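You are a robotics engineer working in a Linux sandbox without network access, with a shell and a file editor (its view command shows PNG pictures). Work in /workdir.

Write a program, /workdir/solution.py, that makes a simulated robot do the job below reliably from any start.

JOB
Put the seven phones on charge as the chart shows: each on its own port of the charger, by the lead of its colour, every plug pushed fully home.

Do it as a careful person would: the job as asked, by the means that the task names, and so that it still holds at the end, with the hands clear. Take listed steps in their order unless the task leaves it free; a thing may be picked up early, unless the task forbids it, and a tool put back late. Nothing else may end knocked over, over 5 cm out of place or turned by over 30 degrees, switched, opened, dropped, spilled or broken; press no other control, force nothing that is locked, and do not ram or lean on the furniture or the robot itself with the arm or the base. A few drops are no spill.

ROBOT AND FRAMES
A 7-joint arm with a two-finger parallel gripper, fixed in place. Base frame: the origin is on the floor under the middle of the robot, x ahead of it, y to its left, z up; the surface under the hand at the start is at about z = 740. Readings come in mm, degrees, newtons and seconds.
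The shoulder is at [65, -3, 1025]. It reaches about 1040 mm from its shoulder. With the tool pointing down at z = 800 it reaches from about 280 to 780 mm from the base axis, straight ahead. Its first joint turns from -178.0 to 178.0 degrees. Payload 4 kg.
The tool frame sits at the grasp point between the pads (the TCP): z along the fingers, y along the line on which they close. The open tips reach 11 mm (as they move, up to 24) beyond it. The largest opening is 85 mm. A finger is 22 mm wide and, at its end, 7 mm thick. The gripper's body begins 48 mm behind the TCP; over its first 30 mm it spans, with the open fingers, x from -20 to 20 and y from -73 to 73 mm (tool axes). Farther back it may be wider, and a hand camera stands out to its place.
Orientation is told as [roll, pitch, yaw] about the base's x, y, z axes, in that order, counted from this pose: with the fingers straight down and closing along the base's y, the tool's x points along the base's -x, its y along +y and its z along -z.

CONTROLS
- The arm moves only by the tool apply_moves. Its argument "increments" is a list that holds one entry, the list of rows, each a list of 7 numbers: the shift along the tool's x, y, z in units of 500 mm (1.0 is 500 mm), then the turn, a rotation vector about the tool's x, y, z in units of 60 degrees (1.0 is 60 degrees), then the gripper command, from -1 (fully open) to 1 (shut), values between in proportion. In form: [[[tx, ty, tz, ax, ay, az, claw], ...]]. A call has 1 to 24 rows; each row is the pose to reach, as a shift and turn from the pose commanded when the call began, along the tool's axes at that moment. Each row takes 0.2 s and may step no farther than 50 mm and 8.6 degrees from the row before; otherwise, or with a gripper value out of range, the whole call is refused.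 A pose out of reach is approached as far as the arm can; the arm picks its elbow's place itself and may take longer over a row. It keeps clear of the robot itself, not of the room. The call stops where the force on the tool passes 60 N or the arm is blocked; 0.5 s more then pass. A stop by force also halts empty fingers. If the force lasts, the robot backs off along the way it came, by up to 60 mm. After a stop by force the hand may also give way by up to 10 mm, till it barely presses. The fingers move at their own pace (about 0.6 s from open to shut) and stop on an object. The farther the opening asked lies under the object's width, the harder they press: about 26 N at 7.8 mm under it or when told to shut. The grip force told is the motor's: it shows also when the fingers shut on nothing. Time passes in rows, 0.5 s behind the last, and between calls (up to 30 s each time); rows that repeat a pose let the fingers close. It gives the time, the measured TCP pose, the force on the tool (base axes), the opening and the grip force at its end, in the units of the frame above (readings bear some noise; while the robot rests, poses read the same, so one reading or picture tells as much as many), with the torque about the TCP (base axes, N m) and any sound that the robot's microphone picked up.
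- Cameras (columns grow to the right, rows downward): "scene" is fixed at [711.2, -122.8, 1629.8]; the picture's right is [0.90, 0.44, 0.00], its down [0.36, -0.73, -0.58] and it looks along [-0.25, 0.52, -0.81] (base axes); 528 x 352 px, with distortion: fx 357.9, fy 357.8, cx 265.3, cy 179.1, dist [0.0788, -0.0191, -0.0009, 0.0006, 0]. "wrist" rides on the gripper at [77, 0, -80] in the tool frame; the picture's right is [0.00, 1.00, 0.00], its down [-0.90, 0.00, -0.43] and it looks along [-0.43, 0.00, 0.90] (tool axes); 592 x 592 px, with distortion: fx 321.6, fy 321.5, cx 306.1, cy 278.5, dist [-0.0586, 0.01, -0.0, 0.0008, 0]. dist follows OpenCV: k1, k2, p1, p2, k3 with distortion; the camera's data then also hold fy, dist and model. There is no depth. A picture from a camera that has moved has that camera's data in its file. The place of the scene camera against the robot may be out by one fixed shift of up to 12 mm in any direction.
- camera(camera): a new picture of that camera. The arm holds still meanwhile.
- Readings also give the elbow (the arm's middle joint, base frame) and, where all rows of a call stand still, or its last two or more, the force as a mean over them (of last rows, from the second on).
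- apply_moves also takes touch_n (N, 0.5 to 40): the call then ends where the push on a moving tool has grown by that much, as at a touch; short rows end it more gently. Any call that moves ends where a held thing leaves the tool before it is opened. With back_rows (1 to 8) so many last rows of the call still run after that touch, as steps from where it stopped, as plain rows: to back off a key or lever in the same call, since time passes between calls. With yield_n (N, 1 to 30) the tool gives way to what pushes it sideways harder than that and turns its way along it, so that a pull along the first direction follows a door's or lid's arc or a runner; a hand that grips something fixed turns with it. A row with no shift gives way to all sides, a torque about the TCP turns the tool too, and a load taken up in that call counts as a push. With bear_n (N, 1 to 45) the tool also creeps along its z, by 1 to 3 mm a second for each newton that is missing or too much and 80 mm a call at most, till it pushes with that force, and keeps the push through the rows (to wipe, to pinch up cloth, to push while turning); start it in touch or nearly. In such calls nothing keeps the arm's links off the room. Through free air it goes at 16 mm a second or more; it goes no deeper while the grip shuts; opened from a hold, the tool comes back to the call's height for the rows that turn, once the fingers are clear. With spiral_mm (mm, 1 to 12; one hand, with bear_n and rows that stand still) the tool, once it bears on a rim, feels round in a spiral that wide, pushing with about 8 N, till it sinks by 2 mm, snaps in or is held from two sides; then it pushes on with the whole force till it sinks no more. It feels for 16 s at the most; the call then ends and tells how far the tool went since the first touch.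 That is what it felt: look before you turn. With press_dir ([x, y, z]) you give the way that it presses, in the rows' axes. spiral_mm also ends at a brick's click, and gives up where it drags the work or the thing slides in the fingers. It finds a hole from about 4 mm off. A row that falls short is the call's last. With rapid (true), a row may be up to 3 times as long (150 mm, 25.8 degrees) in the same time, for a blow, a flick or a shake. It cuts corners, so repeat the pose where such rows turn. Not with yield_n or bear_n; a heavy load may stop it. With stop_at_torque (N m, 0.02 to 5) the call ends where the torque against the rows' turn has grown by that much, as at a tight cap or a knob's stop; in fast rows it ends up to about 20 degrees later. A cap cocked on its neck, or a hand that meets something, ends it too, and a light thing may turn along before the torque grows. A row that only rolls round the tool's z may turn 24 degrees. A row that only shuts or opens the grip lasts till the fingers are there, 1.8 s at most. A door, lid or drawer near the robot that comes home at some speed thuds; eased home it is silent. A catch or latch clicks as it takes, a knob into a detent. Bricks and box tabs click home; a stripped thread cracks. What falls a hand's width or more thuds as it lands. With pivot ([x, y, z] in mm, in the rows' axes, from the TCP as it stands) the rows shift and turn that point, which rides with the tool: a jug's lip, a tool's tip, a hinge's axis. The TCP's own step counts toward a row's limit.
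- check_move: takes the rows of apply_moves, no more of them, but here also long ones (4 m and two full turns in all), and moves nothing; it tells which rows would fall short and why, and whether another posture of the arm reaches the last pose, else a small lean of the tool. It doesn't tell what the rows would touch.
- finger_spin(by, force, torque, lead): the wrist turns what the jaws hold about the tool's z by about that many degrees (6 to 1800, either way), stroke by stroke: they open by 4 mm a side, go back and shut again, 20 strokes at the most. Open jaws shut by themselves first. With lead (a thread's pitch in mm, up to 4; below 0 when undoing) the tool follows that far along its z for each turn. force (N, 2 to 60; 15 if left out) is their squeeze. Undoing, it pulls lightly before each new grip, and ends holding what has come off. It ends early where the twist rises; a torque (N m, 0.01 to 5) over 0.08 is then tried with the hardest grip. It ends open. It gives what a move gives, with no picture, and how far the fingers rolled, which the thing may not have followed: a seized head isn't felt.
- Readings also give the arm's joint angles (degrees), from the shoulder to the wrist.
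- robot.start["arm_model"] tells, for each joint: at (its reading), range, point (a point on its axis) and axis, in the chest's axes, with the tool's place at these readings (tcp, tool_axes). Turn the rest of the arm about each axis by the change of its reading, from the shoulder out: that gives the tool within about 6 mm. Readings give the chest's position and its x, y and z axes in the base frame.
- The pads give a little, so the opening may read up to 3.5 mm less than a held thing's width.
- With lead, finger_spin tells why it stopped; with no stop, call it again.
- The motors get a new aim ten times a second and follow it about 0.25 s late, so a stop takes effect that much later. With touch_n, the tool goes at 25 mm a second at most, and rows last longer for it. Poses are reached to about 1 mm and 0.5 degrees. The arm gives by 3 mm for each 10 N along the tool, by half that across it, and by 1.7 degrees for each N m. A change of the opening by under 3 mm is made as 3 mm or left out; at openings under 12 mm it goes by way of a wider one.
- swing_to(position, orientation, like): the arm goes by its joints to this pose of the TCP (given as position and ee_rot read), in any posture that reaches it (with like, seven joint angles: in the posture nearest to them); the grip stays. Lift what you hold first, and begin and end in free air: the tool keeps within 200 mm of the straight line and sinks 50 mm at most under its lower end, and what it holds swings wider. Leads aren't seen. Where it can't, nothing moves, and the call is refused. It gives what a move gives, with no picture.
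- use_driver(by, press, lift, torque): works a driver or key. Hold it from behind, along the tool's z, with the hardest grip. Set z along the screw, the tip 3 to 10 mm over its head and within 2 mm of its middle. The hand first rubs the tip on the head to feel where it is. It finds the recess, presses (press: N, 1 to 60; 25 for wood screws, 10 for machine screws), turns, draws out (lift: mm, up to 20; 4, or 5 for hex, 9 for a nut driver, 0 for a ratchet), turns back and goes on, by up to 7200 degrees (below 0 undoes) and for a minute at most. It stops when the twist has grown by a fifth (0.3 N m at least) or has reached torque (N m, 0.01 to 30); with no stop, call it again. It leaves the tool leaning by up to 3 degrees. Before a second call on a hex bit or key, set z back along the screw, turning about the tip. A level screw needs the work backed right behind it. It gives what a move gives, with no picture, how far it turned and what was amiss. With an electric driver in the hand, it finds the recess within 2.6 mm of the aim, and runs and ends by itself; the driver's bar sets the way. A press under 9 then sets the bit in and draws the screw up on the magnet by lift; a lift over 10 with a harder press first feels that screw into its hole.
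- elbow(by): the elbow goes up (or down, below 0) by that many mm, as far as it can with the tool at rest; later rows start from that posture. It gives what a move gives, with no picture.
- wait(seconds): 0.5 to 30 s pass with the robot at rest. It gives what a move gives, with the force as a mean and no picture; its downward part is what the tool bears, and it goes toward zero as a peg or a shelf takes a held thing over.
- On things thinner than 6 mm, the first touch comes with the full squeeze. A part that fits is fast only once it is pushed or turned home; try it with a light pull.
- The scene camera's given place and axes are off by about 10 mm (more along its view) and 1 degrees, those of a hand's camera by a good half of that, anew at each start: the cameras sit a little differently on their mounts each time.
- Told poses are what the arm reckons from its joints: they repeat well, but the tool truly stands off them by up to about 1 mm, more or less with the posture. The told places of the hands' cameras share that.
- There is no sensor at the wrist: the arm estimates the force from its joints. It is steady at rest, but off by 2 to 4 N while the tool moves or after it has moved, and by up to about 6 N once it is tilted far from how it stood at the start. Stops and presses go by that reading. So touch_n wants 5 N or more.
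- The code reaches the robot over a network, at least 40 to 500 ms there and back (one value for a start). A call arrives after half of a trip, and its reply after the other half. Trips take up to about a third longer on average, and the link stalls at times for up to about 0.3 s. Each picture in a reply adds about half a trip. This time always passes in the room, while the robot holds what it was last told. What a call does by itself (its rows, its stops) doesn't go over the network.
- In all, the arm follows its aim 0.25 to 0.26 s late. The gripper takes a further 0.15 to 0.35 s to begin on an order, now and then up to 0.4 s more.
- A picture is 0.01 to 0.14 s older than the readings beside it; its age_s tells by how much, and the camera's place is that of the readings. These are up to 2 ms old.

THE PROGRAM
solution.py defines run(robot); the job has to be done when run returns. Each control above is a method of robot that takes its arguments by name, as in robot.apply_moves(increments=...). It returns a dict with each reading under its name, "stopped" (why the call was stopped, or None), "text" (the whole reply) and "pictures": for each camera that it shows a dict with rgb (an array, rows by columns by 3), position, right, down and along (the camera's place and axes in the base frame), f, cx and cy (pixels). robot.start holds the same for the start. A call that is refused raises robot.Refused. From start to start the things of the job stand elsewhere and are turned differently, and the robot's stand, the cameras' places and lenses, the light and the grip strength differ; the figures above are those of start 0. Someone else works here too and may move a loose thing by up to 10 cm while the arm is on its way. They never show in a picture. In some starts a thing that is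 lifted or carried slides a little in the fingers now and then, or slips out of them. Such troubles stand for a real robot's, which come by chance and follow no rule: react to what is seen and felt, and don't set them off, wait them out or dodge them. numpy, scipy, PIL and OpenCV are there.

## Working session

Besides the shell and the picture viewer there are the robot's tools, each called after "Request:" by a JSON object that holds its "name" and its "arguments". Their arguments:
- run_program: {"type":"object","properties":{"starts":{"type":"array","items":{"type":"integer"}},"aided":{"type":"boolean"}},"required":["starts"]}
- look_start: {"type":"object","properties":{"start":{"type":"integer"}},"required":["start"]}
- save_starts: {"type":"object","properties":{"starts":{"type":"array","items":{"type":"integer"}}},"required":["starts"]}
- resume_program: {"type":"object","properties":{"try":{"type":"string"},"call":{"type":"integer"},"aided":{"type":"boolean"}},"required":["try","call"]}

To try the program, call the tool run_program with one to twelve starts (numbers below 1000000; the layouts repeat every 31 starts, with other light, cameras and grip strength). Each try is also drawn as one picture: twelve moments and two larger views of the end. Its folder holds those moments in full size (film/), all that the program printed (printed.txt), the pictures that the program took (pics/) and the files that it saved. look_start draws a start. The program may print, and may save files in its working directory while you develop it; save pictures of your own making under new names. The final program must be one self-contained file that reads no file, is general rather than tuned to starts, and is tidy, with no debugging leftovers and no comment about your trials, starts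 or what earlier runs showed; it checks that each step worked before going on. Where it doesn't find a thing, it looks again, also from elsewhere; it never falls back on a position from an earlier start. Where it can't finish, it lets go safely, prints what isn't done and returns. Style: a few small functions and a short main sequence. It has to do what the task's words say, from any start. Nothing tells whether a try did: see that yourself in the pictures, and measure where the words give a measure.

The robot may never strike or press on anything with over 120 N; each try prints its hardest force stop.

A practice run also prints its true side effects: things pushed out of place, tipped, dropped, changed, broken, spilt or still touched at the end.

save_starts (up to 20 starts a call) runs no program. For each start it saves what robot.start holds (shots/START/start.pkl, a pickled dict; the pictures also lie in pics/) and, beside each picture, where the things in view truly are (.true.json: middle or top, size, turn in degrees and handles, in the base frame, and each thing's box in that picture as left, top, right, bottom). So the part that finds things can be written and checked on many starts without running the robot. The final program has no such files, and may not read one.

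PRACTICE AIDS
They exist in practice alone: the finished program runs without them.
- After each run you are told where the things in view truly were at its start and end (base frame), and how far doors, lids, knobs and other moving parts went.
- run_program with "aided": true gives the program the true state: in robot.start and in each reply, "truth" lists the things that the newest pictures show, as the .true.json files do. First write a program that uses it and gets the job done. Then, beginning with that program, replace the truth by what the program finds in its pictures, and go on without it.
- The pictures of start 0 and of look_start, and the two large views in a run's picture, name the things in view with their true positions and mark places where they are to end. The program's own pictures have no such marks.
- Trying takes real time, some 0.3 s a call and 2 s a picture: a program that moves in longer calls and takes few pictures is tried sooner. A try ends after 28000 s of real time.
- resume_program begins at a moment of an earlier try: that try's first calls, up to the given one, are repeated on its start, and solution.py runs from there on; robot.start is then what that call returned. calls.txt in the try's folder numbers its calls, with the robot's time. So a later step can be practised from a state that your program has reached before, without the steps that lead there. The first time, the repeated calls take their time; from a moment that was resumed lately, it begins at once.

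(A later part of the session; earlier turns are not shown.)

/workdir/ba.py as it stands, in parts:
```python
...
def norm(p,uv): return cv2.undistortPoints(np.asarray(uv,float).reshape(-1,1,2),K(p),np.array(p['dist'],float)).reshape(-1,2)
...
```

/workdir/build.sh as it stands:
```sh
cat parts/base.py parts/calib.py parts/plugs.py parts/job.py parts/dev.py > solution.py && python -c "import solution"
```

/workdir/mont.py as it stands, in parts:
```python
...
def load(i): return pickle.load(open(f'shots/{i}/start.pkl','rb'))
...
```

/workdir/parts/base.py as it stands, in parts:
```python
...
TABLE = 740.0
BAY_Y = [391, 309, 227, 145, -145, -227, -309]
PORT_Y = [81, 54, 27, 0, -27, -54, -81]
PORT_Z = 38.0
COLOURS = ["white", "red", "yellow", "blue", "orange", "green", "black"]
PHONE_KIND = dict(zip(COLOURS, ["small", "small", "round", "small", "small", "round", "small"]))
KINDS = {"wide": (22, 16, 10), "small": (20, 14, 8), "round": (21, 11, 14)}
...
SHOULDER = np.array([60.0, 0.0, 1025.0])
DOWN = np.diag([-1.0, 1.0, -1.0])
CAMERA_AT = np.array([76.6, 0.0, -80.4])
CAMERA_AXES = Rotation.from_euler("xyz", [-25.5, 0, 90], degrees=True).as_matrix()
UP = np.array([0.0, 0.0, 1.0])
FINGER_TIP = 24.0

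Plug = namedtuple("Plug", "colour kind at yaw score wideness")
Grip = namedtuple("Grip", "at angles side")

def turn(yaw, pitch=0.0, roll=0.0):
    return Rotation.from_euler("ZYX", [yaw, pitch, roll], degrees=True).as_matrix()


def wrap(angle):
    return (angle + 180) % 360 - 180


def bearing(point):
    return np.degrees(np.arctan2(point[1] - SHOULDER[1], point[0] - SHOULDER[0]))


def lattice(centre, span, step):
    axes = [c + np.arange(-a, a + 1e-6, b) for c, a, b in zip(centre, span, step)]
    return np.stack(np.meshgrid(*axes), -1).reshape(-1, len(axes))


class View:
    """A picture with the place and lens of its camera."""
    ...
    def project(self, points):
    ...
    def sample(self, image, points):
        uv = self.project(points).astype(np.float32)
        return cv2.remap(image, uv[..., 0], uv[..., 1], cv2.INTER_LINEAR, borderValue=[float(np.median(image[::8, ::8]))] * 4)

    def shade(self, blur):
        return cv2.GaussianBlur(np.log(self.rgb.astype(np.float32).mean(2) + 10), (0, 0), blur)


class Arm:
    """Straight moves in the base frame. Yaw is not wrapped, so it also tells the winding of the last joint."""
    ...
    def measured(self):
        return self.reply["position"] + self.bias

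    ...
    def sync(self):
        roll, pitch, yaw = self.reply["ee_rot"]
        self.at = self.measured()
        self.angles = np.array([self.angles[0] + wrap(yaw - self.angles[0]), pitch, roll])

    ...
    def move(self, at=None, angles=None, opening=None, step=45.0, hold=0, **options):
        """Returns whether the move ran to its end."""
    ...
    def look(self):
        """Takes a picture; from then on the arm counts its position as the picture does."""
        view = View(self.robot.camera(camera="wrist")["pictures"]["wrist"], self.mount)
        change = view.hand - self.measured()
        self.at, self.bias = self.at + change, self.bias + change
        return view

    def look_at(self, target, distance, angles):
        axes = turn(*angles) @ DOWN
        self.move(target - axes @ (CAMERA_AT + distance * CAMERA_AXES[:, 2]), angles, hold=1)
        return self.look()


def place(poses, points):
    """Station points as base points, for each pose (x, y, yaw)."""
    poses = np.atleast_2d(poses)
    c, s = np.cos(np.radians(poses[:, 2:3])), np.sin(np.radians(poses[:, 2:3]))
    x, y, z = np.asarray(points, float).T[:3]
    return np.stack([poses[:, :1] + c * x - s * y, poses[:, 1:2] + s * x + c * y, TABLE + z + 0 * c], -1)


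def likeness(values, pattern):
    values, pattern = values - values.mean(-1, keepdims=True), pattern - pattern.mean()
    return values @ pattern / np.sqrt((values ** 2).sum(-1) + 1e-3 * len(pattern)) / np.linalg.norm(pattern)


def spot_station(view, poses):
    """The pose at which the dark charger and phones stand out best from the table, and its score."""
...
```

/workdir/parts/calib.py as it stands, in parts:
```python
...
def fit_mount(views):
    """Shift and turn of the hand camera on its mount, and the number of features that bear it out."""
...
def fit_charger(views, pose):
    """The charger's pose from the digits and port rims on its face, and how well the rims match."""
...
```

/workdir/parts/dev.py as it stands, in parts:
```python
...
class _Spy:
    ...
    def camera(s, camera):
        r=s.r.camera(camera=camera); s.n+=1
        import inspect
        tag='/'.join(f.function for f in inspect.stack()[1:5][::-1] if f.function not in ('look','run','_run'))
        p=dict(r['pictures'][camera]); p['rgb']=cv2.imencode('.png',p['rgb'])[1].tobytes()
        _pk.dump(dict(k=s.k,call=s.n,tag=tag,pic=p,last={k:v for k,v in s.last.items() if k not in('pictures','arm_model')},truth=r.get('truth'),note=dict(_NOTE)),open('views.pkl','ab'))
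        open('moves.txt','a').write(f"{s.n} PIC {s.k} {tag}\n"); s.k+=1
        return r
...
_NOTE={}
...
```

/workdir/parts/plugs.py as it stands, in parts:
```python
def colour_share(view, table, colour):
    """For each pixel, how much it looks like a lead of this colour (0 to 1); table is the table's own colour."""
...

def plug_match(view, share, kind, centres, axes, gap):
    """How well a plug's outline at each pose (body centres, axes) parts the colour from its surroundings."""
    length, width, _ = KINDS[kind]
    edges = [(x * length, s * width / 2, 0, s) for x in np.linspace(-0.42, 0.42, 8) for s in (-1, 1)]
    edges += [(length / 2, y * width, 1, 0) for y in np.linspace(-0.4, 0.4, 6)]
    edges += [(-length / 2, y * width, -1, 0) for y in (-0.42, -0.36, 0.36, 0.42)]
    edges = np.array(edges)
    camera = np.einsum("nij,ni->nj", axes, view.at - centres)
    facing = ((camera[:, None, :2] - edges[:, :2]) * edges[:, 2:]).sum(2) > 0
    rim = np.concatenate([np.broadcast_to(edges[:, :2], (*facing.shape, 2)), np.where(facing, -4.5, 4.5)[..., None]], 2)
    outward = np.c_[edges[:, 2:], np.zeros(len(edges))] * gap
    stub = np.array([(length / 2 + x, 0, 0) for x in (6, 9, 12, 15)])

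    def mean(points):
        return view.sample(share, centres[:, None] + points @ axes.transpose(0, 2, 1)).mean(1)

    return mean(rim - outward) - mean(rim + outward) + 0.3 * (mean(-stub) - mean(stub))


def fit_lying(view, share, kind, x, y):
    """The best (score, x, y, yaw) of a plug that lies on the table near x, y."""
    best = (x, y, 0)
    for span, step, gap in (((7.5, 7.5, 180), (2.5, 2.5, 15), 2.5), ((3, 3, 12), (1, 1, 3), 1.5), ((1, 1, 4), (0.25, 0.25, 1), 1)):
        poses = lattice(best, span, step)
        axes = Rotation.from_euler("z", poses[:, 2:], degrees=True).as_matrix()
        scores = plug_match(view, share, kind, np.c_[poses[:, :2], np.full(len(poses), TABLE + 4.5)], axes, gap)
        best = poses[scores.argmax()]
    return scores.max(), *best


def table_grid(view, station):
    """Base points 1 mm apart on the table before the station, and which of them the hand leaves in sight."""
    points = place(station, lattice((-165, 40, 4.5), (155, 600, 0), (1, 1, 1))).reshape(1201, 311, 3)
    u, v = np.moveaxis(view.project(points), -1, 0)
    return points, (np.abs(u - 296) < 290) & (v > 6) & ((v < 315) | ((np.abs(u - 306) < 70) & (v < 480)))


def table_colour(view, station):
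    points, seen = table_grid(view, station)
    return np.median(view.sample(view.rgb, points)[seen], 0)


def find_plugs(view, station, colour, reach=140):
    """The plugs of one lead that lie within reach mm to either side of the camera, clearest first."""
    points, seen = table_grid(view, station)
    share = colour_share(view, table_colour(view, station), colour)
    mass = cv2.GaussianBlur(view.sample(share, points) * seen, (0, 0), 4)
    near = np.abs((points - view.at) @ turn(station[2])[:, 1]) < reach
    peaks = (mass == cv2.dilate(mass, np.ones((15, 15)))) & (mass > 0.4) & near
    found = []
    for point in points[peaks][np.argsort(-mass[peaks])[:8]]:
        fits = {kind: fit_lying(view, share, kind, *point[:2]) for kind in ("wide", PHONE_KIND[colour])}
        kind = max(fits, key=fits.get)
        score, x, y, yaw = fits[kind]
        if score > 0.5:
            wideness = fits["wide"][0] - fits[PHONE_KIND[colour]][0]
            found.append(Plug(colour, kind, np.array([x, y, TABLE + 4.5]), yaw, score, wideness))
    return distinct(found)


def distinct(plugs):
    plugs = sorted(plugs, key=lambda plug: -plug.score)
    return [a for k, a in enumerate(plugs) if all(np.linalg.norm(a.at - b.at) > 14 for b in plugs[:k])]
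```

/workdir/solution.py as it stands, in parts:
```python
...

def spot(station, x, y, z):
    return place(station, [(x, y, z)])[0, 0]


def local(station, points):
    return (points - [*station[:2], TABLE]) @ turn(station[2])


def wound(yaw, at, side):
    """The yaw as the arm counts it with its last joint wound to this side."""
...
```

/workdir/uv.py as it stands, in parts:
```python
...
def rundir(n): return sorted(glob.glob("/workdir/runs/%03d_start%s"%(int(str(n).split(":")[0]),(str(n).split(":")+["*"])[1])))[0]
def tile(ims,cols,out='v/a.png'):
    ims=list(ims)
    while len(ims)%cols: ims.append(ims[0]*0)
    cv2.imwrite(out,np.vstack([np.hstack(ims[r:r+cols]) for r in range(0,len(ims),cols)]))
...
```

```bash
cd /workdir && cp -r parts parts_v1 && python - <<'E'
import re
b=open('parts/base.py').read()
b=b.replace('''Grip = namedtuple("Grip", "at angles side")''','''Grip = namedtuple("Grip", "at angles opening")
Job = namedtuple("Job", "arm station lying seated")''')
b=b.replace('''Plug = namedtuple("Plug", "colour kind at yaw score wideness")''','''End = namedtuple("End", "colour kind")
Plug = namedtuple("Plug", "end at yaw score wideness")''')
b=b.replace('''Job = namedtuple("Job", "arm station lying seated")
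''','''Job = namedtuple("Job", "arm station lying seated")
ENDS = [End(colour, kind) for colour in COLOURS for kind in (PHONE_KIND[colour], "wide")]
''')
b=b.replace('''    def shade(self, blur):''','''    def sees(self, points):
        """Which points lie in the picture and are not behind the open fingers."""
        u, v = np.moveaxis(self.project(points), -1, 0)
        return (np.abs(u - 296) < 290) & (v > 6) & ((v < 315) | ((np.abs(u - 306) < 70) & (v < 480)))

    def shade(self, blur):''')
b=b.replace('''def likeness(''','''def spot(station, x, y, z):
    return place(station, [(x, y, z)])[0, 0]


def local(station, points):
    return (points - [*station[:2], TABLE]) @ turn(station[2])


def likeness(''')
open('parts/base.py','w').write(b)
p=open('parts/plugs.py').read()
p=p[:p.index('def table_grid')]+'''def table_grid(view, station):
    """Base points 1 mm apart on the table round the station's front, and which of them are in sight."""
    grid = lattice((-130, 40, 4.5), (190, 600, 0), (1, 1, 1))
    free = (grid[:, 0] < -10) | (np.abs(grid[:, 1] - 41) > 420)
    points = place(station, grid).reshape(1201, 381, 3)
    return points, view.sees(points) & free.reshape(1201, 381)


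def table_colour(view, station):
    points, seen = table_grid(view, station)
    return np.median(view.sample(view.rgb, points)[seen], 0)


def find_plugs(view, station, colour, reach):
    """The plugs of one lead that lie within reach mm to either side of the camera."""
    points, seen = table_grid(view, station)
    share = colour_share(view, table_colour(view, station), colour)
    mass = cv2.GaussianBlur(view.sample(share, points) * seen, (0, 0), 4)
    near = np.abs((points - view.at) @ turn(station[2])[:, 1]) < reach
    peaks = (mass == cv2.dilate(mass, np.ones((15, 15)))) & (mass > 0.4) & near
    found = []
    for point in points[peaks][np.argsort(-mass[peaks])[:8]]:
        fits = {kind: fit_lying(view, share, kind, *point[:2]) for kind in ("wide", PHONE_KIND[colour])}
        kind = max(fits, key=fits.get)
        score, x, y, yaw = fits[kind]
        wideness = fits["wide"][0] - fits[PHONE_KIND[colour]][0]
        found.append(Plug(End(colour, kind), np.array([x, y, TABLE + 4.5]), yaw, score, wideness))
    return found


def socket(station, end):
    """Where the plug's body has its middle when the plug is home."""
    y = (PORT_Y if end.kind == "wide" else BAY_Y)[COLOURS.index(end.colour)]
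    return spot(station, -KINDS[end.kind][0] / 2, y, PORT_Z)


def fit_seated(view, station, end):
    """How well a plug shows at its socket, and how far (mm) it stands out from home."""
    shifts, axes = lattice((-5, 0, 0), (9, 2, 0), (0.25, 0.5, 1)), turn(station[2])
    share = colour_share(view, table_colour(view, station), end.colour)
    scores = plug_match(view, share, end.kind, socket(station, end) + shifts @ axes.T, np.tile(axes, (len(shifts), 1, 1)), 1)
    return scores.max(), -shifts[scores.argmax(), 0]


def blank(view, image, points):
    cv2.fillConvexPoly(image, cv2.convexHull(view.project(points).round().astype(np.int32)), 0)


def strand_share(view, station, plug, colours):
    """For each pixel, how much it looks like a cable of these colours, leaving out this plug and the station."""
    table, (length, width, _) = table_colour(view, station), KINDS[plug.end.kind]
    share = np.max([colour_share(view, table, colour) for colour in colours], 0)
    for centre, size in (((0, 0, 0), (length / 2 + 1.5, width / 2 + 1.5, 5)), ((-20, 0, 0), (12, 4, 4))):
        blank(view, share, plug.at + lattice(centre, size, size) @ turn(plug.yaw).T)
    blank(view, share, place(station, lattice((40, local(station, plug.at)[1], 0), (48, 120, 0), (96, 240, 1)))[0])
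    return share
'''
open('parts/plugs.py','w').write(p)
E
cat > parts/job.py <<'E'


def wound(yaw, at, side):
    """The yaw as the arm counts it with its last joint wound to this side."""
    return bearing(at) + wrap(yaw - bearing(at)) - (360 if side < 0 else 0)


def reachable(at, angles):
    wrist = at + 309.5 * turn(*angles)[:, 2]
    span = np.linalg.norm(wrist - SHOULDER)
    swivel = np.degrees(np.arccos(np.clip((314 ** 2 + span ** 2 - 421 ** 2) / (628 * span), -1, 1)))
    return span < 724 and abs(angles[0] - bearing(wrist) + 180) < 172 + min(0.9 * swivel, 40)


def look_down(arm, target, distance):
    """A picture of a place, from as steeply above as the arm reaches."""
    side = arm.side()
    for pitch in range(10, -45, -5):
        angles = (wound(bearing(target) - 12 * side, target, side), pitch, 0)
        at = target - turn(*angles) @ DOWN @ (CAMERA_AT + distance * CAMERA_AXES[:, 2])
        if np.linalg.norm(at + 309.5 * turn(*angles)[:, 2] - SHOULDER) < 700:
            break
    return arm.look_at(target, distance, angles)


def table_views(arm, station, x=-110, shift=0):
    return [look_down(arm, spot(station, x, y + shift, 0), 320) for y in (420, 170, -80, -330)]


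def station_guesses(arm):
    anywhere = lattice((450, 200, 20), (450, 700, 90), (20, 20, 5))
    yield spot_station(View(arm.robot.start["pictures"]["scene"]), anywhere)[0]
    for heading in (45, 0, 90, -45):
        yield spot_station(look_down(arm, np.array([*(SHOULDER + turn(heading) @ [600, 0, 0])[:2], TABLE]), 480), anywhere)[0]


def find_station(arm):
    """The station's pose (x, y, yaw) and views of the table before it; also calibrates the hand camera."""
    for station in station_guesses(arm):
        side = arm.side()
        for _ in range(3):
            guess, target = station, spot(station, -30, 30, 0)
            views = [arm.look_at(target, 430, (wound(station[2] - 15 * side, target, side), 0, 0))]
            station, score = spot_station(views[0], lattice(guess, (160, 160, 12), (10, 10, 3)))
            log("coarse", guess, station, score)
            if np.linalg.norm(station - guess) < 60:
                break
        if score < 0.6:
            continue
        for target, distance, yaw, pitch, roll in (((-20, 60, 40), 220, -60, -10, 10), ((0, 0, 45), 170, -30, -25, 0),
                                                   ((0, 0, 45), 200, -5, -10, 15), ((0, -20, 45), 190, -15, -15, -10)):
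            target = spot(station, *np.multiply(target, (1, side, 1)))
            views.append(arm.look_at(target, distance, (wound(station[2] + yaw * side, target, side), pitch, roll * side)))
        views += table_views(arm, station)
        arm.mount, support = fit_mount(views)
        station, score = fit_charger(views[1:5], station)
        log("station", station, score, arm.mount, support)
        if score > 0.2 and support > 30:
            return station, views[5:]
    return None, []


def behind_seated(job, view, plug):
    sockets = [socket(job.station, end) for end in job.seated if end.colour == plug.end.colour]
    return any(np.linalg.norm(np.cross(plug.at - view.at, at - view.at)) < 14 * np.linalg.norm(plug.at - view.at) for at in sockets)


def note_plugs(job, views, colour, reach):
    """Notes where the views show this lead's plugs lying; returns the ends that were seen."""
    found = [plug for view in views for plug in find_plugs(view, job.station, colour, reach)
             if plug.score > 0.66 and not behind_seated(job, view, plug)]
    found.sort(key=lambda plug: -plug.score)
    found = [a for k, a in enumerate(found) if all(np.linalg.norm(a.at - b.at) > 14 for b in found[:k])]
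    log(" seen", colour, [(p.end.kind, local(job.station, p.at)[:2], round(wrap(p.yaw - job.station[2])), round(float(p.score), 2), round(float(p.wideness), 2)) for p in found])
    ends = [end for end in ENDS if end.colour == colour]
    loose = [end for end in ends if end not in job.seated]
    if len(found) > 1 and (len(loose) == 2 or found[1].score > 0.9):
        found = sorted(found[:2], key=lambda plug: plug.wideness)
    else:
        ends = sorted(loose, key=lambda end: unlikeness(job, found[0], end))[:1] if found else []
    for end, plug in zip(ends, found):
        job.lying[end] = plug._replace(end=end)
        job.seated.discard(end)
    return ends


def unlikeness(job, plug, end):
    distance = np.linalg.norm(job.lying[end].at - plug.at) if end in job.lying else 60
    return min(distance, 60) / 200 + plug.wideness * (-1 if end.kind == "wide" else 1)


def survey(job, views=None):
    """Finds the plugs that are not home, if need be by looking again from other places."""
    job.lying.clear()
    for x, shift in ((-110, 0), (-170, 90), (-50, -90)):
        missing = {end.colour for end in ENDS if end not in job.seated and end not in job.lying}
        views = missing and (views or table_views(job.arm, job.station, x, shift))
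        for colour in missing:
            note_plugs(job, views, colour, 150)
        views = None


def check_sockets(job):
    """Looks at every socket and notes which plugs are home."""
    job.seated.clear()
    views = {y: look_down(job.arm, spot(job.station, 5, y, PORT_Z), 200) for y in (350, 186, 0, -186, -300)}
    for end in ENDS:
        y = local(job.station, socket(job.station, end))[1]
        score, out = fit_seated(views[min(views, key=lambda aim: abs(aim - y))], job.station, end)
        log(" socket", *end, round(float(score), 2), out)
        if score > 0.35:
            job.seated.add(end)


def lane(end):
    """The y of the plug's own strip of the table, over which no other lead hangs before the plug's turn."""
    k = COLOURS.index(end.colour)
    if end.kind != "wide":
        return BAY_Y[k]
    return BAY_Y[k] - 41 * np.sign(BAY_Y[k]) if abs(BAY_Y[k]) > 150 else PORT_Y[k]


def tips(at, angles):
    return at - FINGER_TIP * turn(*angles)[:, 2]


def overhang(angles):
    """How far the fingertips' lowest corner lies under their middle."""
    return 11 * abs(np.sin(np.radians(angles[1]))) + 18 * abs(np.sin(np.radians(angles[2])))


def grip_pose(plug, side, skew, pitch, roll):
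    length, width, _ = KINDS[plug.end.kind]
    angles = np.array([wound(plug.yaw + skew, plug.at, side), pitch, roll], float)
    at = plug.at + turn(plug.yaw) @ [-3, 0, max(4.0, 1 + overhang(angles)) - 4.5] + FINGER_TIP * turn(*angles)[:, 2]
    return Grip(at, angles, width + 8 + length * abs(np.sin(np.radians(skew))))


def carried(plug, grip, at, yaw):
    """The hand's pose that brings the gripped plug to a new place and yaw."""
    return at + turn(yaw - plug.yaw) @ (grip.at - plug.at), grip.angles + [wrap(yaw - plug.yaw), 0, 0]


def hand_clear(station, at, angles, opening):
    """Whether the hand keeps off the charger and the racks."""
    parts = [(11, 7, -24), (8, 13, -17), (14, 20, 14), (14, 31, 28), (20, 13, 20), (20, 60, 48)]
    points = np.array([(a * x, b * (y + opening / 2), z) for x, y, z in parts for a in (-1, 1) for b in (-1, 1)])
    x, y, z = local(station, at + points @ turn(*angles).T).T
    return not np.any(((x > -3) & (np.abs(y) < 102) & (z < 71)) | ((x > -8) & (np.abs(y - 41) < 400) & (z < 50)))


def plan_grip(job, plug, target, ways):
    """The first of these ways (skew, pitch, roll) to grip the plug with which it can be taken to the target."""
    for way, side in itertools.product(ways, (job.arm.side(), -job.arm.side())):
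        grip = grip_pose(plug, side, *way)
        if (reachable(grip.at + 40 * UP, grip.angles) and reachable(*carried(plug, grip, target, job.station[2]))
                and hand_clear(job.station, *grip)):
            return grip
    return None


def plugging_grip(job, plug):
    ways = [(0, pitch, 0) for pitch in ([0] if plug.end.kind == "wide" else [0, -10, -15, -20, -25, -30])]
    return plan_grip(job, plug, socket(job.station, plug.end) + turn(job.station[2]) @ [12, 0, 10], ways)


def resting_place(job, plug):
    """The place in the plug's lane nearest to the station from which it can be plugged in."""
    for x in range(-60, -200, -10):
        if plugging_grip(job, plug._replace(at=spot(job.station, x + 10, lane(plug.end), 4.5), yaw=job.station[2])):
            break
    return spot(job.station, x, lane(plug.end), 4.5)


def moving_grip(job, plug):
    ways = itertools.product((0, 15, -15, 30, -30, 180), (0, -10, -20, -25, -30, -35), (0, 8, -8))
    ways = sorted(ways, key=lambda way: min(abs(way[0]), 40) + abs(way[1]) + 3 * abs(way[2]))
    return plan_grip(job, plug, resting_place(job, plug) + 40 * UP, ways)


def settle(arm, at, within, **options):
    """Moves, then takes up what the hand stayed short."""
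    arm.move(at, **options)
    for _ in range(2):
        miss = at - arm.measured()
        if within < np.abs(miss).max() < 3:
            arm.move(arm.at + 0.6 * miss)


def hover(arm, grip):
    at = grip.at + 70 * UP
    while not reachable(at, grip.angles) and np.linalg.norm(at - grip.at) < 150:
        at = at - 10 * turn(bearing(at))[:, 0]
    if abs(grip.angles[0] - arm.angles[0]) > 100:
        middle = (at + arm.at) / 2
        middle = middle + turn(bearing(middle))[:, 0] * min(0, 520 - np.linalg.norm((middle - SHOULDER)[:2]))
        middle[2] = TABLE + 190
        arm.move(middle, (arm.angles[0], 0, 0))
        arm.move(middle, (grip.angles[0], 0, 0))
    arm.move(at, grip.angles, opening=85, hold=1)
    return arm.look()


def way_in(job, view, plug, grip):
    """The shift from the grip at which the shut fingers can come down without meeting a hanging cable."""
    colours = {end.colour for end in job.seated}
    if not colours:
        return np.zeros(3)
    axes = turn(grip.angles[0])
    shifts = np.array([shift for shift in lattice((0, 0, 0), (30, 28, 0), (5, 4, 1)) @ axes.T
                       if hand_clear(job.station, grip.at + shift, grip.angles, 0)])
    column = tips(*grip[:2]) + lattice((0, 0, 21), (14, 10, 12), (2, 1, 6)) @ axes.T
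    cables = view.sample(strand_share(view, job.station, plug, colours), column + shifts[:, None]).mean(1)
    cost = cables + 0.001 * np.linalg.norm(shifts, axis=1)
    log(" way", shifts[cost.argmin()] @ axes, round(float(cables[np.linalg.norm(shifts, axis=1).argmin()]), 3), round(float(cables[cost.argmin()]), 3))
    return shifts[cost.argmin()]


def holds(arm):
    return arm.reply["gripper_width"] > 8


def let_go(arm, opening):
    arm.move(opening=opening, hold=2)
    arm.move([*arm.at[:2], TABLE + 105], step=12)


def pick(arm, plug, grip, aside):
    """Comes down shut beside any cable over the plug, brushes it away and takes the plug. Returns the grip or None."""
    over = grip.at + UP * (TABLE + 12 + overhang(grip.angles) - tips(*grip[:2])[2])
    arm.move(opening=0)
    arm.move(over + aside + 35 * UP, grip.angles, step=20)
    arm.move(over + aside, step=7, touch_n=10)
    if aside.any():
        arm.move(over, step=5, touch_n=10)
    arm.move(opening=grip.opening)
    settle(arm, grip.at, 0.8, step=4, touch_n=8)
    log(" down", arm.measured() - grip.at, arm.reply["wrist_force"])
    if np.linalg.norm(arm.measured() - grip.at) < 4:
        arm.move(opening=0, hold=3)
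        log(" shut", arm.measured() - grip.at, arm.reply["gripper_width"], arm.reply["grip_force"])
        if KINDS[plug.end.kind][1] - 1.2 < arm.reply["gripper_width"] < grip.opening - 6.5:
            return grip._replace(at=arm.measured())
    let_go(arm, grip.opening)
    return None


def set_down(job, plug, grip):
    """Lays the held plug in its lane. Returns whether it was still held there."""
    arm, rest = job.arm, resting_place(job, plug)
    at, angles = carried(plug, grip, rest, job.station[2])
    if holds(arm) and arm.move(at + 55 * UP, angles, step=20):
        arm.move(at + 0.5 * UP, step=6, touch_n=8)
    held = holds(arm)
    log(" set down", held, arm.measured() - at)
    job.lying[plug.end] = plug._replace(at=np.array([*tips(arm.at, arm.angles)[:2], rest[2]]), yaw=job.station[2])
    let_go(arm, grip.opening)
    return held


def insert(job, plug, grip):
    """Takes the held plug to its socket and pushes it home. Returns whether it snapped in."""
    arm, axes, (_, width, tip) = job.arm, turn(job.station[2]), KINDS[plug.end.kind]
    home, angles = carried(plug, grip, socket(job.station, plug.end), job.station[2])

    def note(tag):
        log(" ", tag, (arm.measured() - home) @ axes, arm.reply["wrist_force"] @ axes, arm.reply["gripper_width"], "snap" * ("snap" in arm.reply["text"]), (arm.reply["stopped"] or "")[:60])

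    def depth():
        return (arm.measured() - home) @ axes[:, 0]

    if not (arm.move(home + axes @ [-tip - 14, 0, 22], angles, step=20) and holds(arm)):
        return False
    arm.move(home + axes @ [-tip - 14, 0, 1], step=5, touch_n=8)
    _NOTE.update(grip=tuple(grip), plug=(tuple(plug.end), *plug[1:]))
    arm.look()
    settle(arm, home + axes @ [-tip - 2, 0, 0.5], 0.6, step=3, touch_n=8)
    note("lined")
    if not holds(arm):
        return False
    arm.move(arm.at + axes @ [tip + 10, 0, 0], step=2, touch_n=12)
    note("tried")
    heard = arm.reply["text"]
    if holds(arm) and depth() < 2.5 - tip:
        arm.move(hold=2, bear_n=15, spiral_mm=4, press_dir=list(axes[:, 0] @ turn(*arm.angles) @ DOWN))
        note("felt")
        log(arm.reply["text"])
        heard += arm.reply["text"]
        arm.sync()
    if holds(arm) and depth() > 2.5 - tip:
        arm.move(arm.at + axes @ [18 - min(depth(), 0), 0, 0], step=2, touch_n=22)
        note("pushed")
        heard += arm.reply["text"]
    if "snap" in heard and depth() > -3:
        arm.move(arm.at + axes[:, 0] * ((arm.measured() - arm.at) @ axes[:, 0] + 1), step=5)
        let_go(arm, width + 5)
        return True
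    arm.move(home + axes @ [-tip - 14, 0, 1], step=3)
    arm.move(arm.at + 20 * UP, step=10)
    return False


def bring(job, end, to_socket):
    """Takes a plug to its socket, or else to its lane; looks at it afresh before each try."""
    arm = job.arm
    for _ in range(12):
        plug = job.lying.get(end)
        grip = plug and (to_socket and plugging_grip(job, plug) or moving_grip(job, plug))
        log("bring", *end, to_socket, grip and grip.angles)
        if not grip:
            return
        _NOTE.update(plug=(tuple(plug.end), *plug[1:]), grip=tuple(grip))
        view = hover(arm, grip)
        if end not in note_plugs(job, [view], end.colour, 200):
            survey(job)
            continue
        plug, before = job.lying[end], plug
        if not to_socket and abs(local(job.station, plug.at)[1] - lane(end)) < 16 and plugging_grip(job, plug):
            return
        straight = to_socket and plugging_grip(job, plug)
        grip = straight or moving_grip(job, plug)
        if not grip or np.linalg.norm(plug.at - before.at) > 15 or np.linalg.norm(grip.angles - arm.angles) > 20:
            continue
        grip = pick(arm, plug, grip, way_in(job, view, plug, grip))
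        if not grip:
            continue
        arm.move(arm.at + 55 * UP, step=15)
        if straight and holds(arm) and insert(job, plug, grip):
            job.seated.add(end)
            del job.lying[end]
            return
        if set_down(job, plug, grip) and not to_socket:
            return


def spread_out(job):
    """Plugs in the phones and lays the other plugs in their lanes, in an order in which no lead crosses a lying plug."""
    def rank(end):
        leftward = local(job.station, job.lying[end].at)[1] < lane(end)
        return (0, -lane(end)) if leftward else (1, lane(end))

    for end in sorted(job.lying, key=rank):
        bring(job, end, end.kind != "wide" or abs(lane(end)) < 100)


def plug_in(job):
    for end in sorted(job.lying, key=lambda end: (lane(end) < 0, abs(lane(end)))):
        bring(job, end, True)


def run(robot):
    arm = Arm(robot)
    station, views = find_station(arm)
    if station is None:
        print("Not done: the charger was not found.")
        return
    job = Job(arm, station, {}, set())
    _NOTE.update(station=station, mount=arm.mount)
    survey(job, views)
    spread_out(job)
    for _ in range(3):
        plug_in(job)
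        check_sockets(job)
        if len(job.seated) == len(ENDS):
            break
        survey(job)
    for end in ENDS:
        if end not in job.seated:
            print(f"Not done: the {end.kind} {end.colour} plug is not home.")
E
sh build.sh && cat > t11.py <<'E'
# offline planning test over known stations
import glob,pickle,json,types
src=''.join(open(f'parts/{f}.py').read() for f in ('base','calib','plugs','job')); exec(src)
def log(*a): print(*a)
from uv import *
for r in sorted(glob.glob('runs/009*')+glob.glob('runs/010*')):
    if r.endswith('start8'): continue
    m,pose=pickle.load(open(r+'/mount.pkl','rb')); V=[View(d['pic'],m) for d in views(r)]
    job=Job(types.SimpleNamespace(side=lambda:1),pose,{},set())
    log=lambda *a:None
    for c in COLOURS: note_plugs(job,[V[i] for i in (1,5,10,6)],c,150)
    out=[]
    for e,p in job.lying.items():
        g=plugging_grip(job,p); mg=moving_grip(job,p)
        if not g or g.angles[1] or e.colour=='white': out.append(f"{e.colour} {e.kind} {local(pose,p.at)[:2].round()} {wrap(p.yaw-pose[2]):.0f} plug {g and g.angles[1]} move {mg and (mg.angles-[p.yaw,0,0]).round()} rest {local(pose,resting_place(job,p))[0]:.0f}")
    print(r[9:],len(job.lying),'\n   '+'\n   '.join(out))
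E
time python t11.py
```

```text
start10 14 
   white small [-88. 384.] -12 plug -20.0 move [  0. -10.   0.] rest -60
   white wide [-97. 341.] -11 plug 0.0 move [0. 0. 0.] rest -70
   red small [-126.  289.] -8 plug -10.0 move [-0.  0.  0.] rest -60
start2 13 
   white small [-59. 433.] -23 plug None move [ 15. -25.   0.] rest -60
   red small [-55. 257.] -4 plug -10.0 move [0. 0. 0.] rest -60
   blue small [-20.  22.] -33 plug None move [ 30. -10.   0.] rest -60
start25 14 
   white small [-140.  381.] -6 plug -30.0 move [ -0. -20.   0.] rest -60
   white wide [-134.  427.] -2 plug None move [  0. -20.   0.] rest -130
   red small [-128.  308.] -21 plug -15.0 move [  0. -10.   0.] rest -60
   yellow round [-88. 163.] 23 plug -10.0 move [0. 0. 0.] rest -60
start0 13 
   white small [-132.  395.] -22 plug -10.0 move [0. 0. 0.] rest -60
   white wide [-149.  354.] -21 plug 0.0 move [0. 0. 0.] rest -60
   black small [-124. -326.] -34 plug -10.0 move [-360.    0.    0.] rest -60
start1 14 
   white small [-84. 424.] 16 plug 0.0 move [0. 0. 0.] rest -60
   white wide [-72. 381.] 10 plug 0.0 move [0. 0. 0.] rest -60
start11 14 
   white small [-169.  321.] 1 plug -20.0 move [  0. -10.   0.] rest -60
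   white wide [-168.  277.] 3 plug 0.0 move [0. 0. 0.] rest -90
   red small [-93. 313.] 11 plug -10.0 move [0. 0. 0.] rest -60
   yellow round [-125.  183.] -7 plug -10.0 move [0. 0. 0.] rest -60
start12 14 
   white small [-103.  410.] 33 plug -15.0 move [  0. -10.   0.] rest -60
   white wide [-80. 373.] 33 plug 0.0 move [0. 0. 0.] rest -60
   red small [-167.  280.] 33 plug -10.0 move [0. 0. 0.] rest -60
start13 14 
   white small [-68. 361.] 0 plug -15.0 move [  0. -10.   0.] rest -60
   white wide [-67. 404.] -2 plug None move [  0. -10.   0.] rest -60
   red small [-187.  258.] 35 plug -10.0 move [0. 0. 0.] rest -60
start3 14 
   white small [-89. 366.] -13 plug 0.0 move [0. 0. 0.] rest -60
   white wide [-78. 411.] -9 plug 0.0 move [-0.  0.  0.] rest -60
start4 14 
   white small [-142.  382.] -12 plug 0.0 move [0. 0. 0.] rest -60
   white wide [-155.  338.] -15 plug 0.0 move [0. 0. 0.] rest -60
start5 13 
   white small [-56. 343.] -5 plug -20.0 move [ -0. -10.   0.] rest -60
   red small [-146.  253.] 21 plug -10.0 move [-0.  0.  0.] rest -60
   yellow round [-113.  138.] 17 plug -10.0 move [-0.  0.  0.] rest -60
start6 14 
   white small [-62. 405.] -16 plug -10.0 move [0. 0. 0.] rest -60
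   white wide [-78. 363.] -20 plug 0.0 move [0. 0. 0.] rest -60
start7 12 
   white small [-64. 398.] 2 plug -20.0 move [  0. -10.   0.] rest -60
   white wide [-66. 352.] -3 plug None move [  0. -10.   0.] rest -80
   red small [-172.  266.] -26 plug -10.0 move [0. 0. 0.] rest -60
start9 13 
   white small [-77. 399.] -30 plug None move [  0. -10.   8.] rest -60
   white wide [-98. 362.] -28 plug 0.0 move [0. 0. 0.] rest -80
   red small [-55. 285.] 7 plug -10.0 move [-0.  0.  0.] rest -60
real	1m23.443s
user	1m17.151s
sys	0m7.363s
```

```bash
cd /workdir && cat > t12.py <<'E'
import glob,pickle,json,types
src=''.join(open(f'parts/{f}.py').read() for f in ('base','calib','plugs','job')); exec(src)
from uv import *
ims=[]
for r in sorted(glob.glob('runs/009*')+glob.glob('runs/010*')):
    if r.endswith('start8'): continue
    m,pose=pickle.load(open(r+'/mount.pkl','rb')); v=View(views(r)[1]['pic'],m)
    F=sorted(find_plugs(v,pose,'white',150),key=lambda p:-p.score)
    F=[a for k, a in enumerate(F) if all(np.linalg.norm(a.at - b.at) > 14 for b in F[:k])]
    print(r[9:],table_colour(v,pose),[(local(pose,p.at)[:2].round().tolist(),round(float(p.score),2),round(float(p.wideness),2)) for p in F[:3]])
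    sh=colour_share(v,table_colour(v,pose),'white')
    u,w=v.project(np.mean([p.at for p in F[:2] if p.score>.55] or [F[0].at],0)).astype(int)
    c=lambda im:cv2.resize(cv2.getRectSubPix(im,(90,60),(float(u),float(w))),None,fx=3.5,fy=3.5,interpolation=cv2.INTER_CUBIC)
    ims.append(cv2.putText(np.vstack([c(v.rgb[:,:,::-1].copy()),c(np.repeat((sh*255).astype(np.uint8)[...,None],3,2))]),r[9:],(2,12),0,.45,(255,0,0)))
tile(ims,5)
E
python t12.py
```

```text
start10 [180. 148. 114.] []Traceback (most recent call last):
  File "/workdir/t12.py", line 12, in <module>
    u,w=v.project(np.mean([p.at for p in F[:2] if p.score>.55] or [F[0].at],0)).astype(int)
                                                                   ~^^^
IndexError: list index out of range
```

View /workdir/v/a.png

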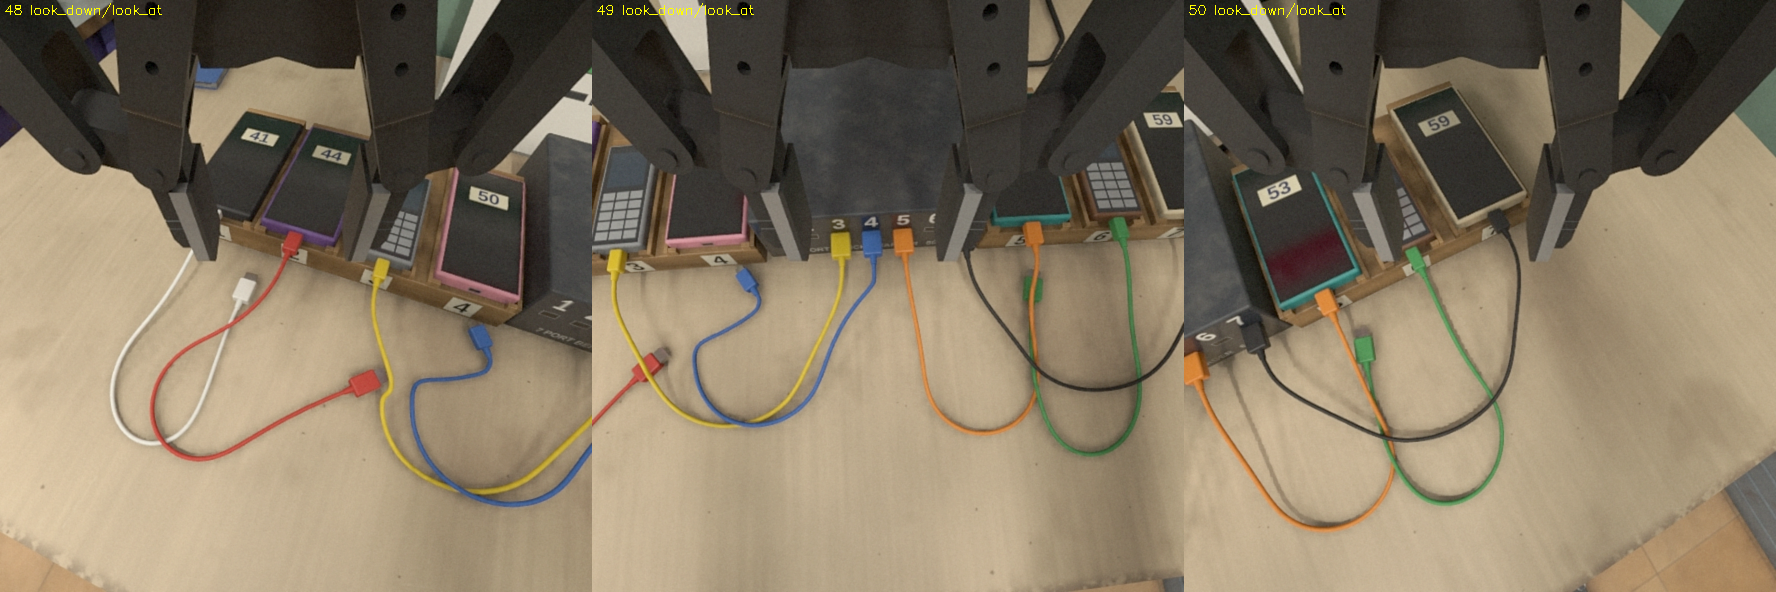

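```bash
cd /workdir && sed -i "s/v=View(views(r)\[1\]\['pic'\],m)/VV=views(r); v=max([View(VV[i]['pic'],m) for i in (1,5,10,6)],key=lambda v:local(pose,v.at)[1])/" t12.py && python t12.py
```

```text
start10 [203. 167. 129.] [([-97.0, 341.0], 1.05, 0.01), ([-88.0, 384.0], 0.81, -0.09)]
start2 [162. 142. 119.] [([-59.0, 433.0], 0.78, -0.08)]
start25 [181. 148. 118.] [([-140.0, 381.0], 1.0, -0.11), ([-134.0, 427.0], 0.7, -0.02)]
start0 [177. 154. 122.] [([-149.0, 354.0], 1.04, 0.12), ([-132.0, 395.0], 0.81, -0.16), ([-238.0, 446.0], 0.42, -0.02)]
start1 [149. 123.  94.] [([-72.0, 381.0], 1.07, 0.15), ([-84.0, 424.0], 0.83, -0.15), ([-163.0, 344.0], 0.49, -0.04)]
start11 [245. 198. 152.] [([-169.0, 321.0], 1.16, -0.28), ([-168.0, 277.0], 1.05, 0.25), ([-295.0, 326.0], 0.55, -0.07)]
start12 [179. 150. 117.] [([-103.0, 410.0], 1.0, -0.28), ([-80.0, 373.0], 1.0, 0.2), ([-122.0, 390.0], 0.53, 0.06)]
start13 [174. 146. 115.] [([-68.0, 361.0], 1.08, -0.1), ([-67.0, 404.0], 0.77, -0.05)]
start3 [185. 157. 124.] [([-89.0, 366.0], 1.02, -0.1), ([-78.0, 411.0], 0.73, -0.06), ([-201.0, 448.0], 0.41, -0.02)]
start4 [191. 153. 113.] [([-155.0, 338.0], 1.1, 0.11), ([-142.0, 382.0], 0.82, -0.06), ([-226.0, 416.0], 0.45, -0.01)]
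start5 [182. 157. 121.] [([-56.0, 343.0], 0.99, -0.02)]
start6 [172. 145. 111.] [([-78.0, 363.0], 1.0, 0.09), ([-62.0, 405.0], 0.75, -0.1), ([-182.0, 457.0], 0.43, -0.01)]
start7 [161. 134. 101.] [([-66.0, 352.0], 1.0, -0.02), ([-64.0, 398.0], 0.74, -0.05)]
start9 [179. 148. 108.] [([-98.0, 362.0], 0.98, -0.03), ([-77.0, 399.0], 0.75, -0.04)]
```

View /workdir/v/a.png

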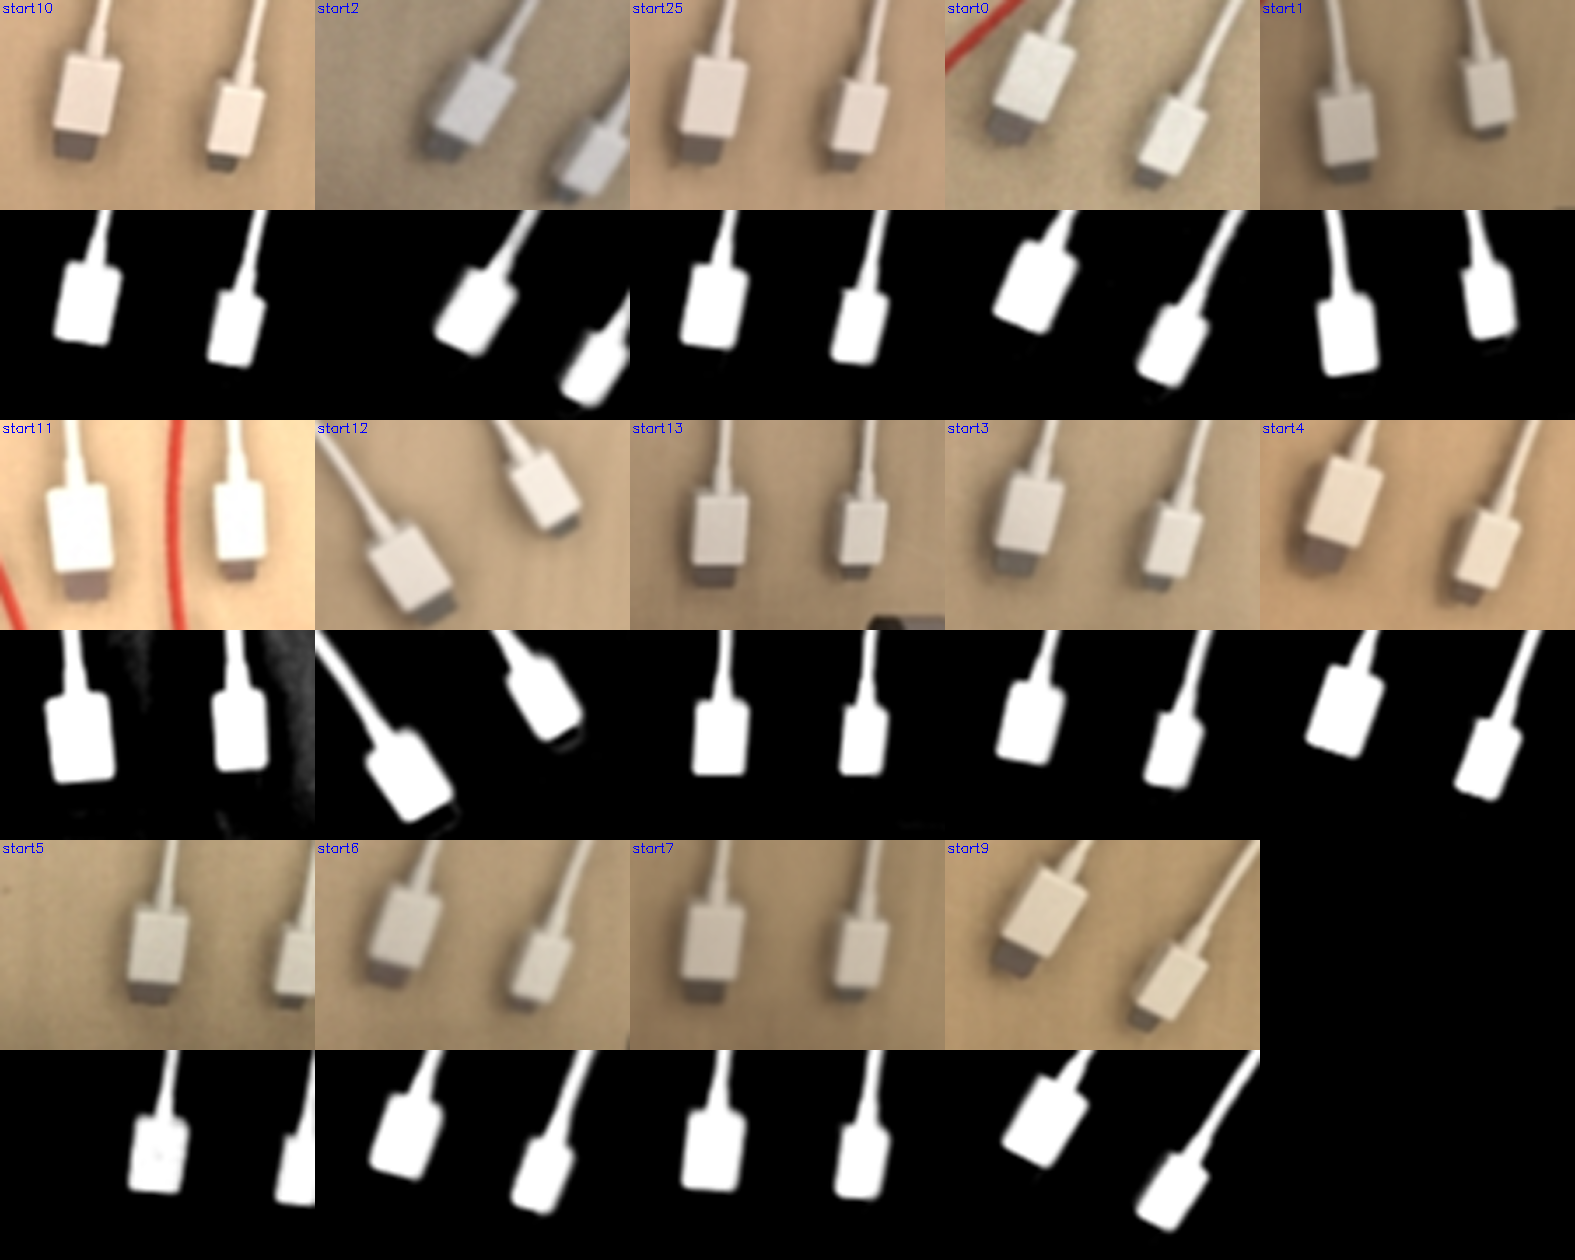

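```bash
cd /workdir && python - <<'E'
p=open('parts/plugs.py').read()
p=p.replace('''def plug_match(view, share, kind, centres, axes, gap):''','''def plug_match(view, share, end, centres, axes, gap):''')
p=p.replace('''    length, width, _ = KINDS[kind]
    edges = [(x * length''','''    length, width, _ = KINDS[end.kind]
    lowest = WLOW if end.colour == "white" else -4.5
    edges = [(x * length''')
p=p.replace("np.where(facing, -4.5, 4.5)","np.where(facing, lowest, 4.5)")
p=p.replace("def fit_lying(view, share, kind, x, y):","def fit_lying(view, share, end, x, y):").replace("plug_match(view, share, kind, np.c_","plug_match(view, share, end, np.c_")
p=p.replace("fit_lying(view, share, kind, *point[:2])","fit_lying(view, share, End(colour, kind), *point[:2])").replace("plug_match(view, share, end.kind, socket","plug_match(view, share, end, socket")
open('parts/plugs.py','w').write(p)
E
cat > t13.py <<'E'
import glob,pickle,json,types
src=''.join(open(f'parts/{f}.py').read() for f in ('base','calib','plugs','job')); exec(src)
from uv import *
S=[]
for r in sorted(glob.glob('runs/009*')+glob.glob('runs/010*')):
    if r.endswith('start8'): continue
    m,pose=pickle.load(open(r+'/mount.pkl','rb')); VV=views(r); S.append((r,pose,max([View(VV[i]['pic'],m) for i in (1,5,10,6)],key=lambda v:local(pose,v.at)[1])))
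for r,ids in (('11:5',(5,45)),('11:10',(23,69))):
    VV=views(rundir(r)); n=VV[-1]['note']
    for i in ids: S.append((r,n['station'],View(VV[i]['pic'],n['mount'])))
for WLOW in (-2,1,3,4.5):
  print(WLOW)
  for r,pose,v in S:
    F=sorted(find_plugs(v,pose,'white',200),key=lambda p:-p.score)
    F=[a for k, a in enumerate(F) if all(np.linalg.norm(a.at - b.at) > 14 for b in F[:k])]
    print('  ',r[-7:],[(round(float(p.score),2),round(float(p.wideness),2)) for p in sorted(F[:2],key=lambda p:local(pose,p.at)[1])],[round(float(p.score),2) for p in F[2:3]])
E
python t13.py | awk '{printf "%s", $0; if (NR%2==0) printf "\n"}'
```

```text
-2   start10 [(1.12, 0.16), (0.89, -0.16)] []
   _start2 [(0.83, -0.03)] []   start25 [(0.99, 0.02), (0.76, -0.06)] []
   _start0 [(1.07, 0.2), (0.9, -0.2)] [0.44]   _start1 [(1.08, 0.23), (0.92, -0.21)] [0.49]
   start11 [(1.02, 0.22), (1.14, -0.22)] [0.56]   start12 [(0.99, 0.23), (1.02, -0.25)] [0.53]
   start13 [(1.06, 0.05), (0.81, -0.09)] []   _start3 [(1.02, 0.07), (0.79, -0.1)] [0.43]
   _start4 [(1.14, 0.22), (0.88, -0.1)] [0.45]   _start5 [(1.02, 0.08)] []
   _start6 [(1.02, 0.18), (0.86, -0.18)] [0.46]   _start7 [(1.05, 0.12), (0.83, -0.13)] []
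   _start9 [(1.05, 0.09), (0.83, -0.1)] []   11:5 [(1.07, 0.2), (0.74, -0.11)] []
   11:5 [(1.15, 0.15), (1.19, -0.38)] []   11:10 [(1.11, -0.15), (0.8, -0.09)] []
   11:10 [(1.26, 0.42), (0.84, -0.06)] []1
   start10 [(1.14, 0.28), (0.99, -0.23)] []   _start2 [(0.86, 0.09)] []
   start25 [(1.06, 0.17), (0.9, -0.19)] []   _start0 [(1.06, 0.26), (0.96, -0.17)] [0.48]
   _start1 [(1.03, 0.23), (0.97, -0.22)] [0.5]   start11 [(0.98, 0.18), (1.11, -0.14)] [0.56]
   start12 [(0.95, 0.2), (0.99, -0.16)] [0.49]   start13 [(1.1, 0.19), (0.93, -0.19)] []
   _start3 [(1.04, 0.18), (0.9, -0.16)] [0.49]   _start4 [(1.14, 0.29), (1.02, -0.23)] [0.47]
   _start5 [(1.02, 0.16)] []   _start6 [(0.98, 0.2), (0.93, -0.17)] [0.49]
   _start7 [(1.05, 0.21), (0.95, -0.21)] []   _start9 [(1.09, 0.23), (0.96, -0.2)] []
   11:5 [(1.07, 0.26), (0.72, -0.11)] []   11:5 [(1.08, 0.17), (1.12, -0.28)] []
   11:10 [(1.1, 0.06), (0.88, -0.16)] []   11:10 [(1.15, 0.31), (0.87, -0.07)] []
3   start10 [(1.12, 0.3), (1.03, -0.23)] []
   _start2 [(0.83, 0.13)] []   start25 [(1.05, 0.23), (0.99, -0.24)] []
   _start0 [(1.02, 0.27), (0.96, -0.09)] [0.49]   _start1 [(1.0, 0.21), (0.98, -0.2)] [0.52]
   start11 [(0.95, 0.16), (1.09, -0.09)] [0.57]   start12 [(0.93, 0.18), (0.97, -0.12)] [0.5]
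   start13 [(1.09, 0.24), (1.02, -0.24)] []   _start3 [(1.02, 0.21), (0.96, -0.19)] [0.5]
   _start4 [(1.12, 0.31), (1.09, -0.26)] [0.43]   _start5 [(1.02, 0.2)] []
   _start6 [(0.94, 0.19), (0.93, -0.1)] [0.49]   _start7 [(1.02, 0.22), (0.98, -0.21)] []
   _start9 [(1.06, 0.27), (1.01, -0.21)] []   11:5 [(1.05, 0.25), (0.81, -0.18)] []
   11:5 [(1.07, 0.23), (1.12, -0.31)] []   11:10 [(1.15, 0.19), (1.01, -0.27)] []
   11:10 [(1.15, 0.31), (1.05, -0.24)] []4.5
   start10 [(1.09, 0.29), (1.04, -0.21)] []   _start2 [(0.79, 0.14)] []
   start25 [(1.02, 0.24), (1.01, -0.22)] []   _start0 [(0.98, 0.24), (0.92, -0.01)] [0.5]
   _start1 [(0.97, 0.2), (0.97, -0.15)] [0.49]   start11 [(0.93, 0.13), (1.07, -0.06)] [0.57]
   start12 [(0.92, 0.17), (0.95, -0.08)] [0.53]   start13 [(1.06, 0.24), (1.04, -0.23)] []
   _start3 [(0.99, 0.21), (0.96, -0.16)] [0.51]   _start4 [(1.1, 0.31), (1.09, -0.22)] [0.44]
   _start5 [(1.01, 0.22)] []   _start6 [(0.89, 0.17), (0.9, -0.03)] [0.49]
   _start7 [(0.99, 0.22), (0.97, -0.15)] []   _start9 [(1.02, 0.26), (1.01, -0.17)] []
   11:5 [(1.02, 0.23), (0.84, -0.17)] []   11:5 [(1.03, 0.2), (1.1, -0.29)] []
   11:10 [(1.16, 0.25), (1.05, -0.29)] []   11:10 [(1.14, 0.31), (1.12, -0.29)] []
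```

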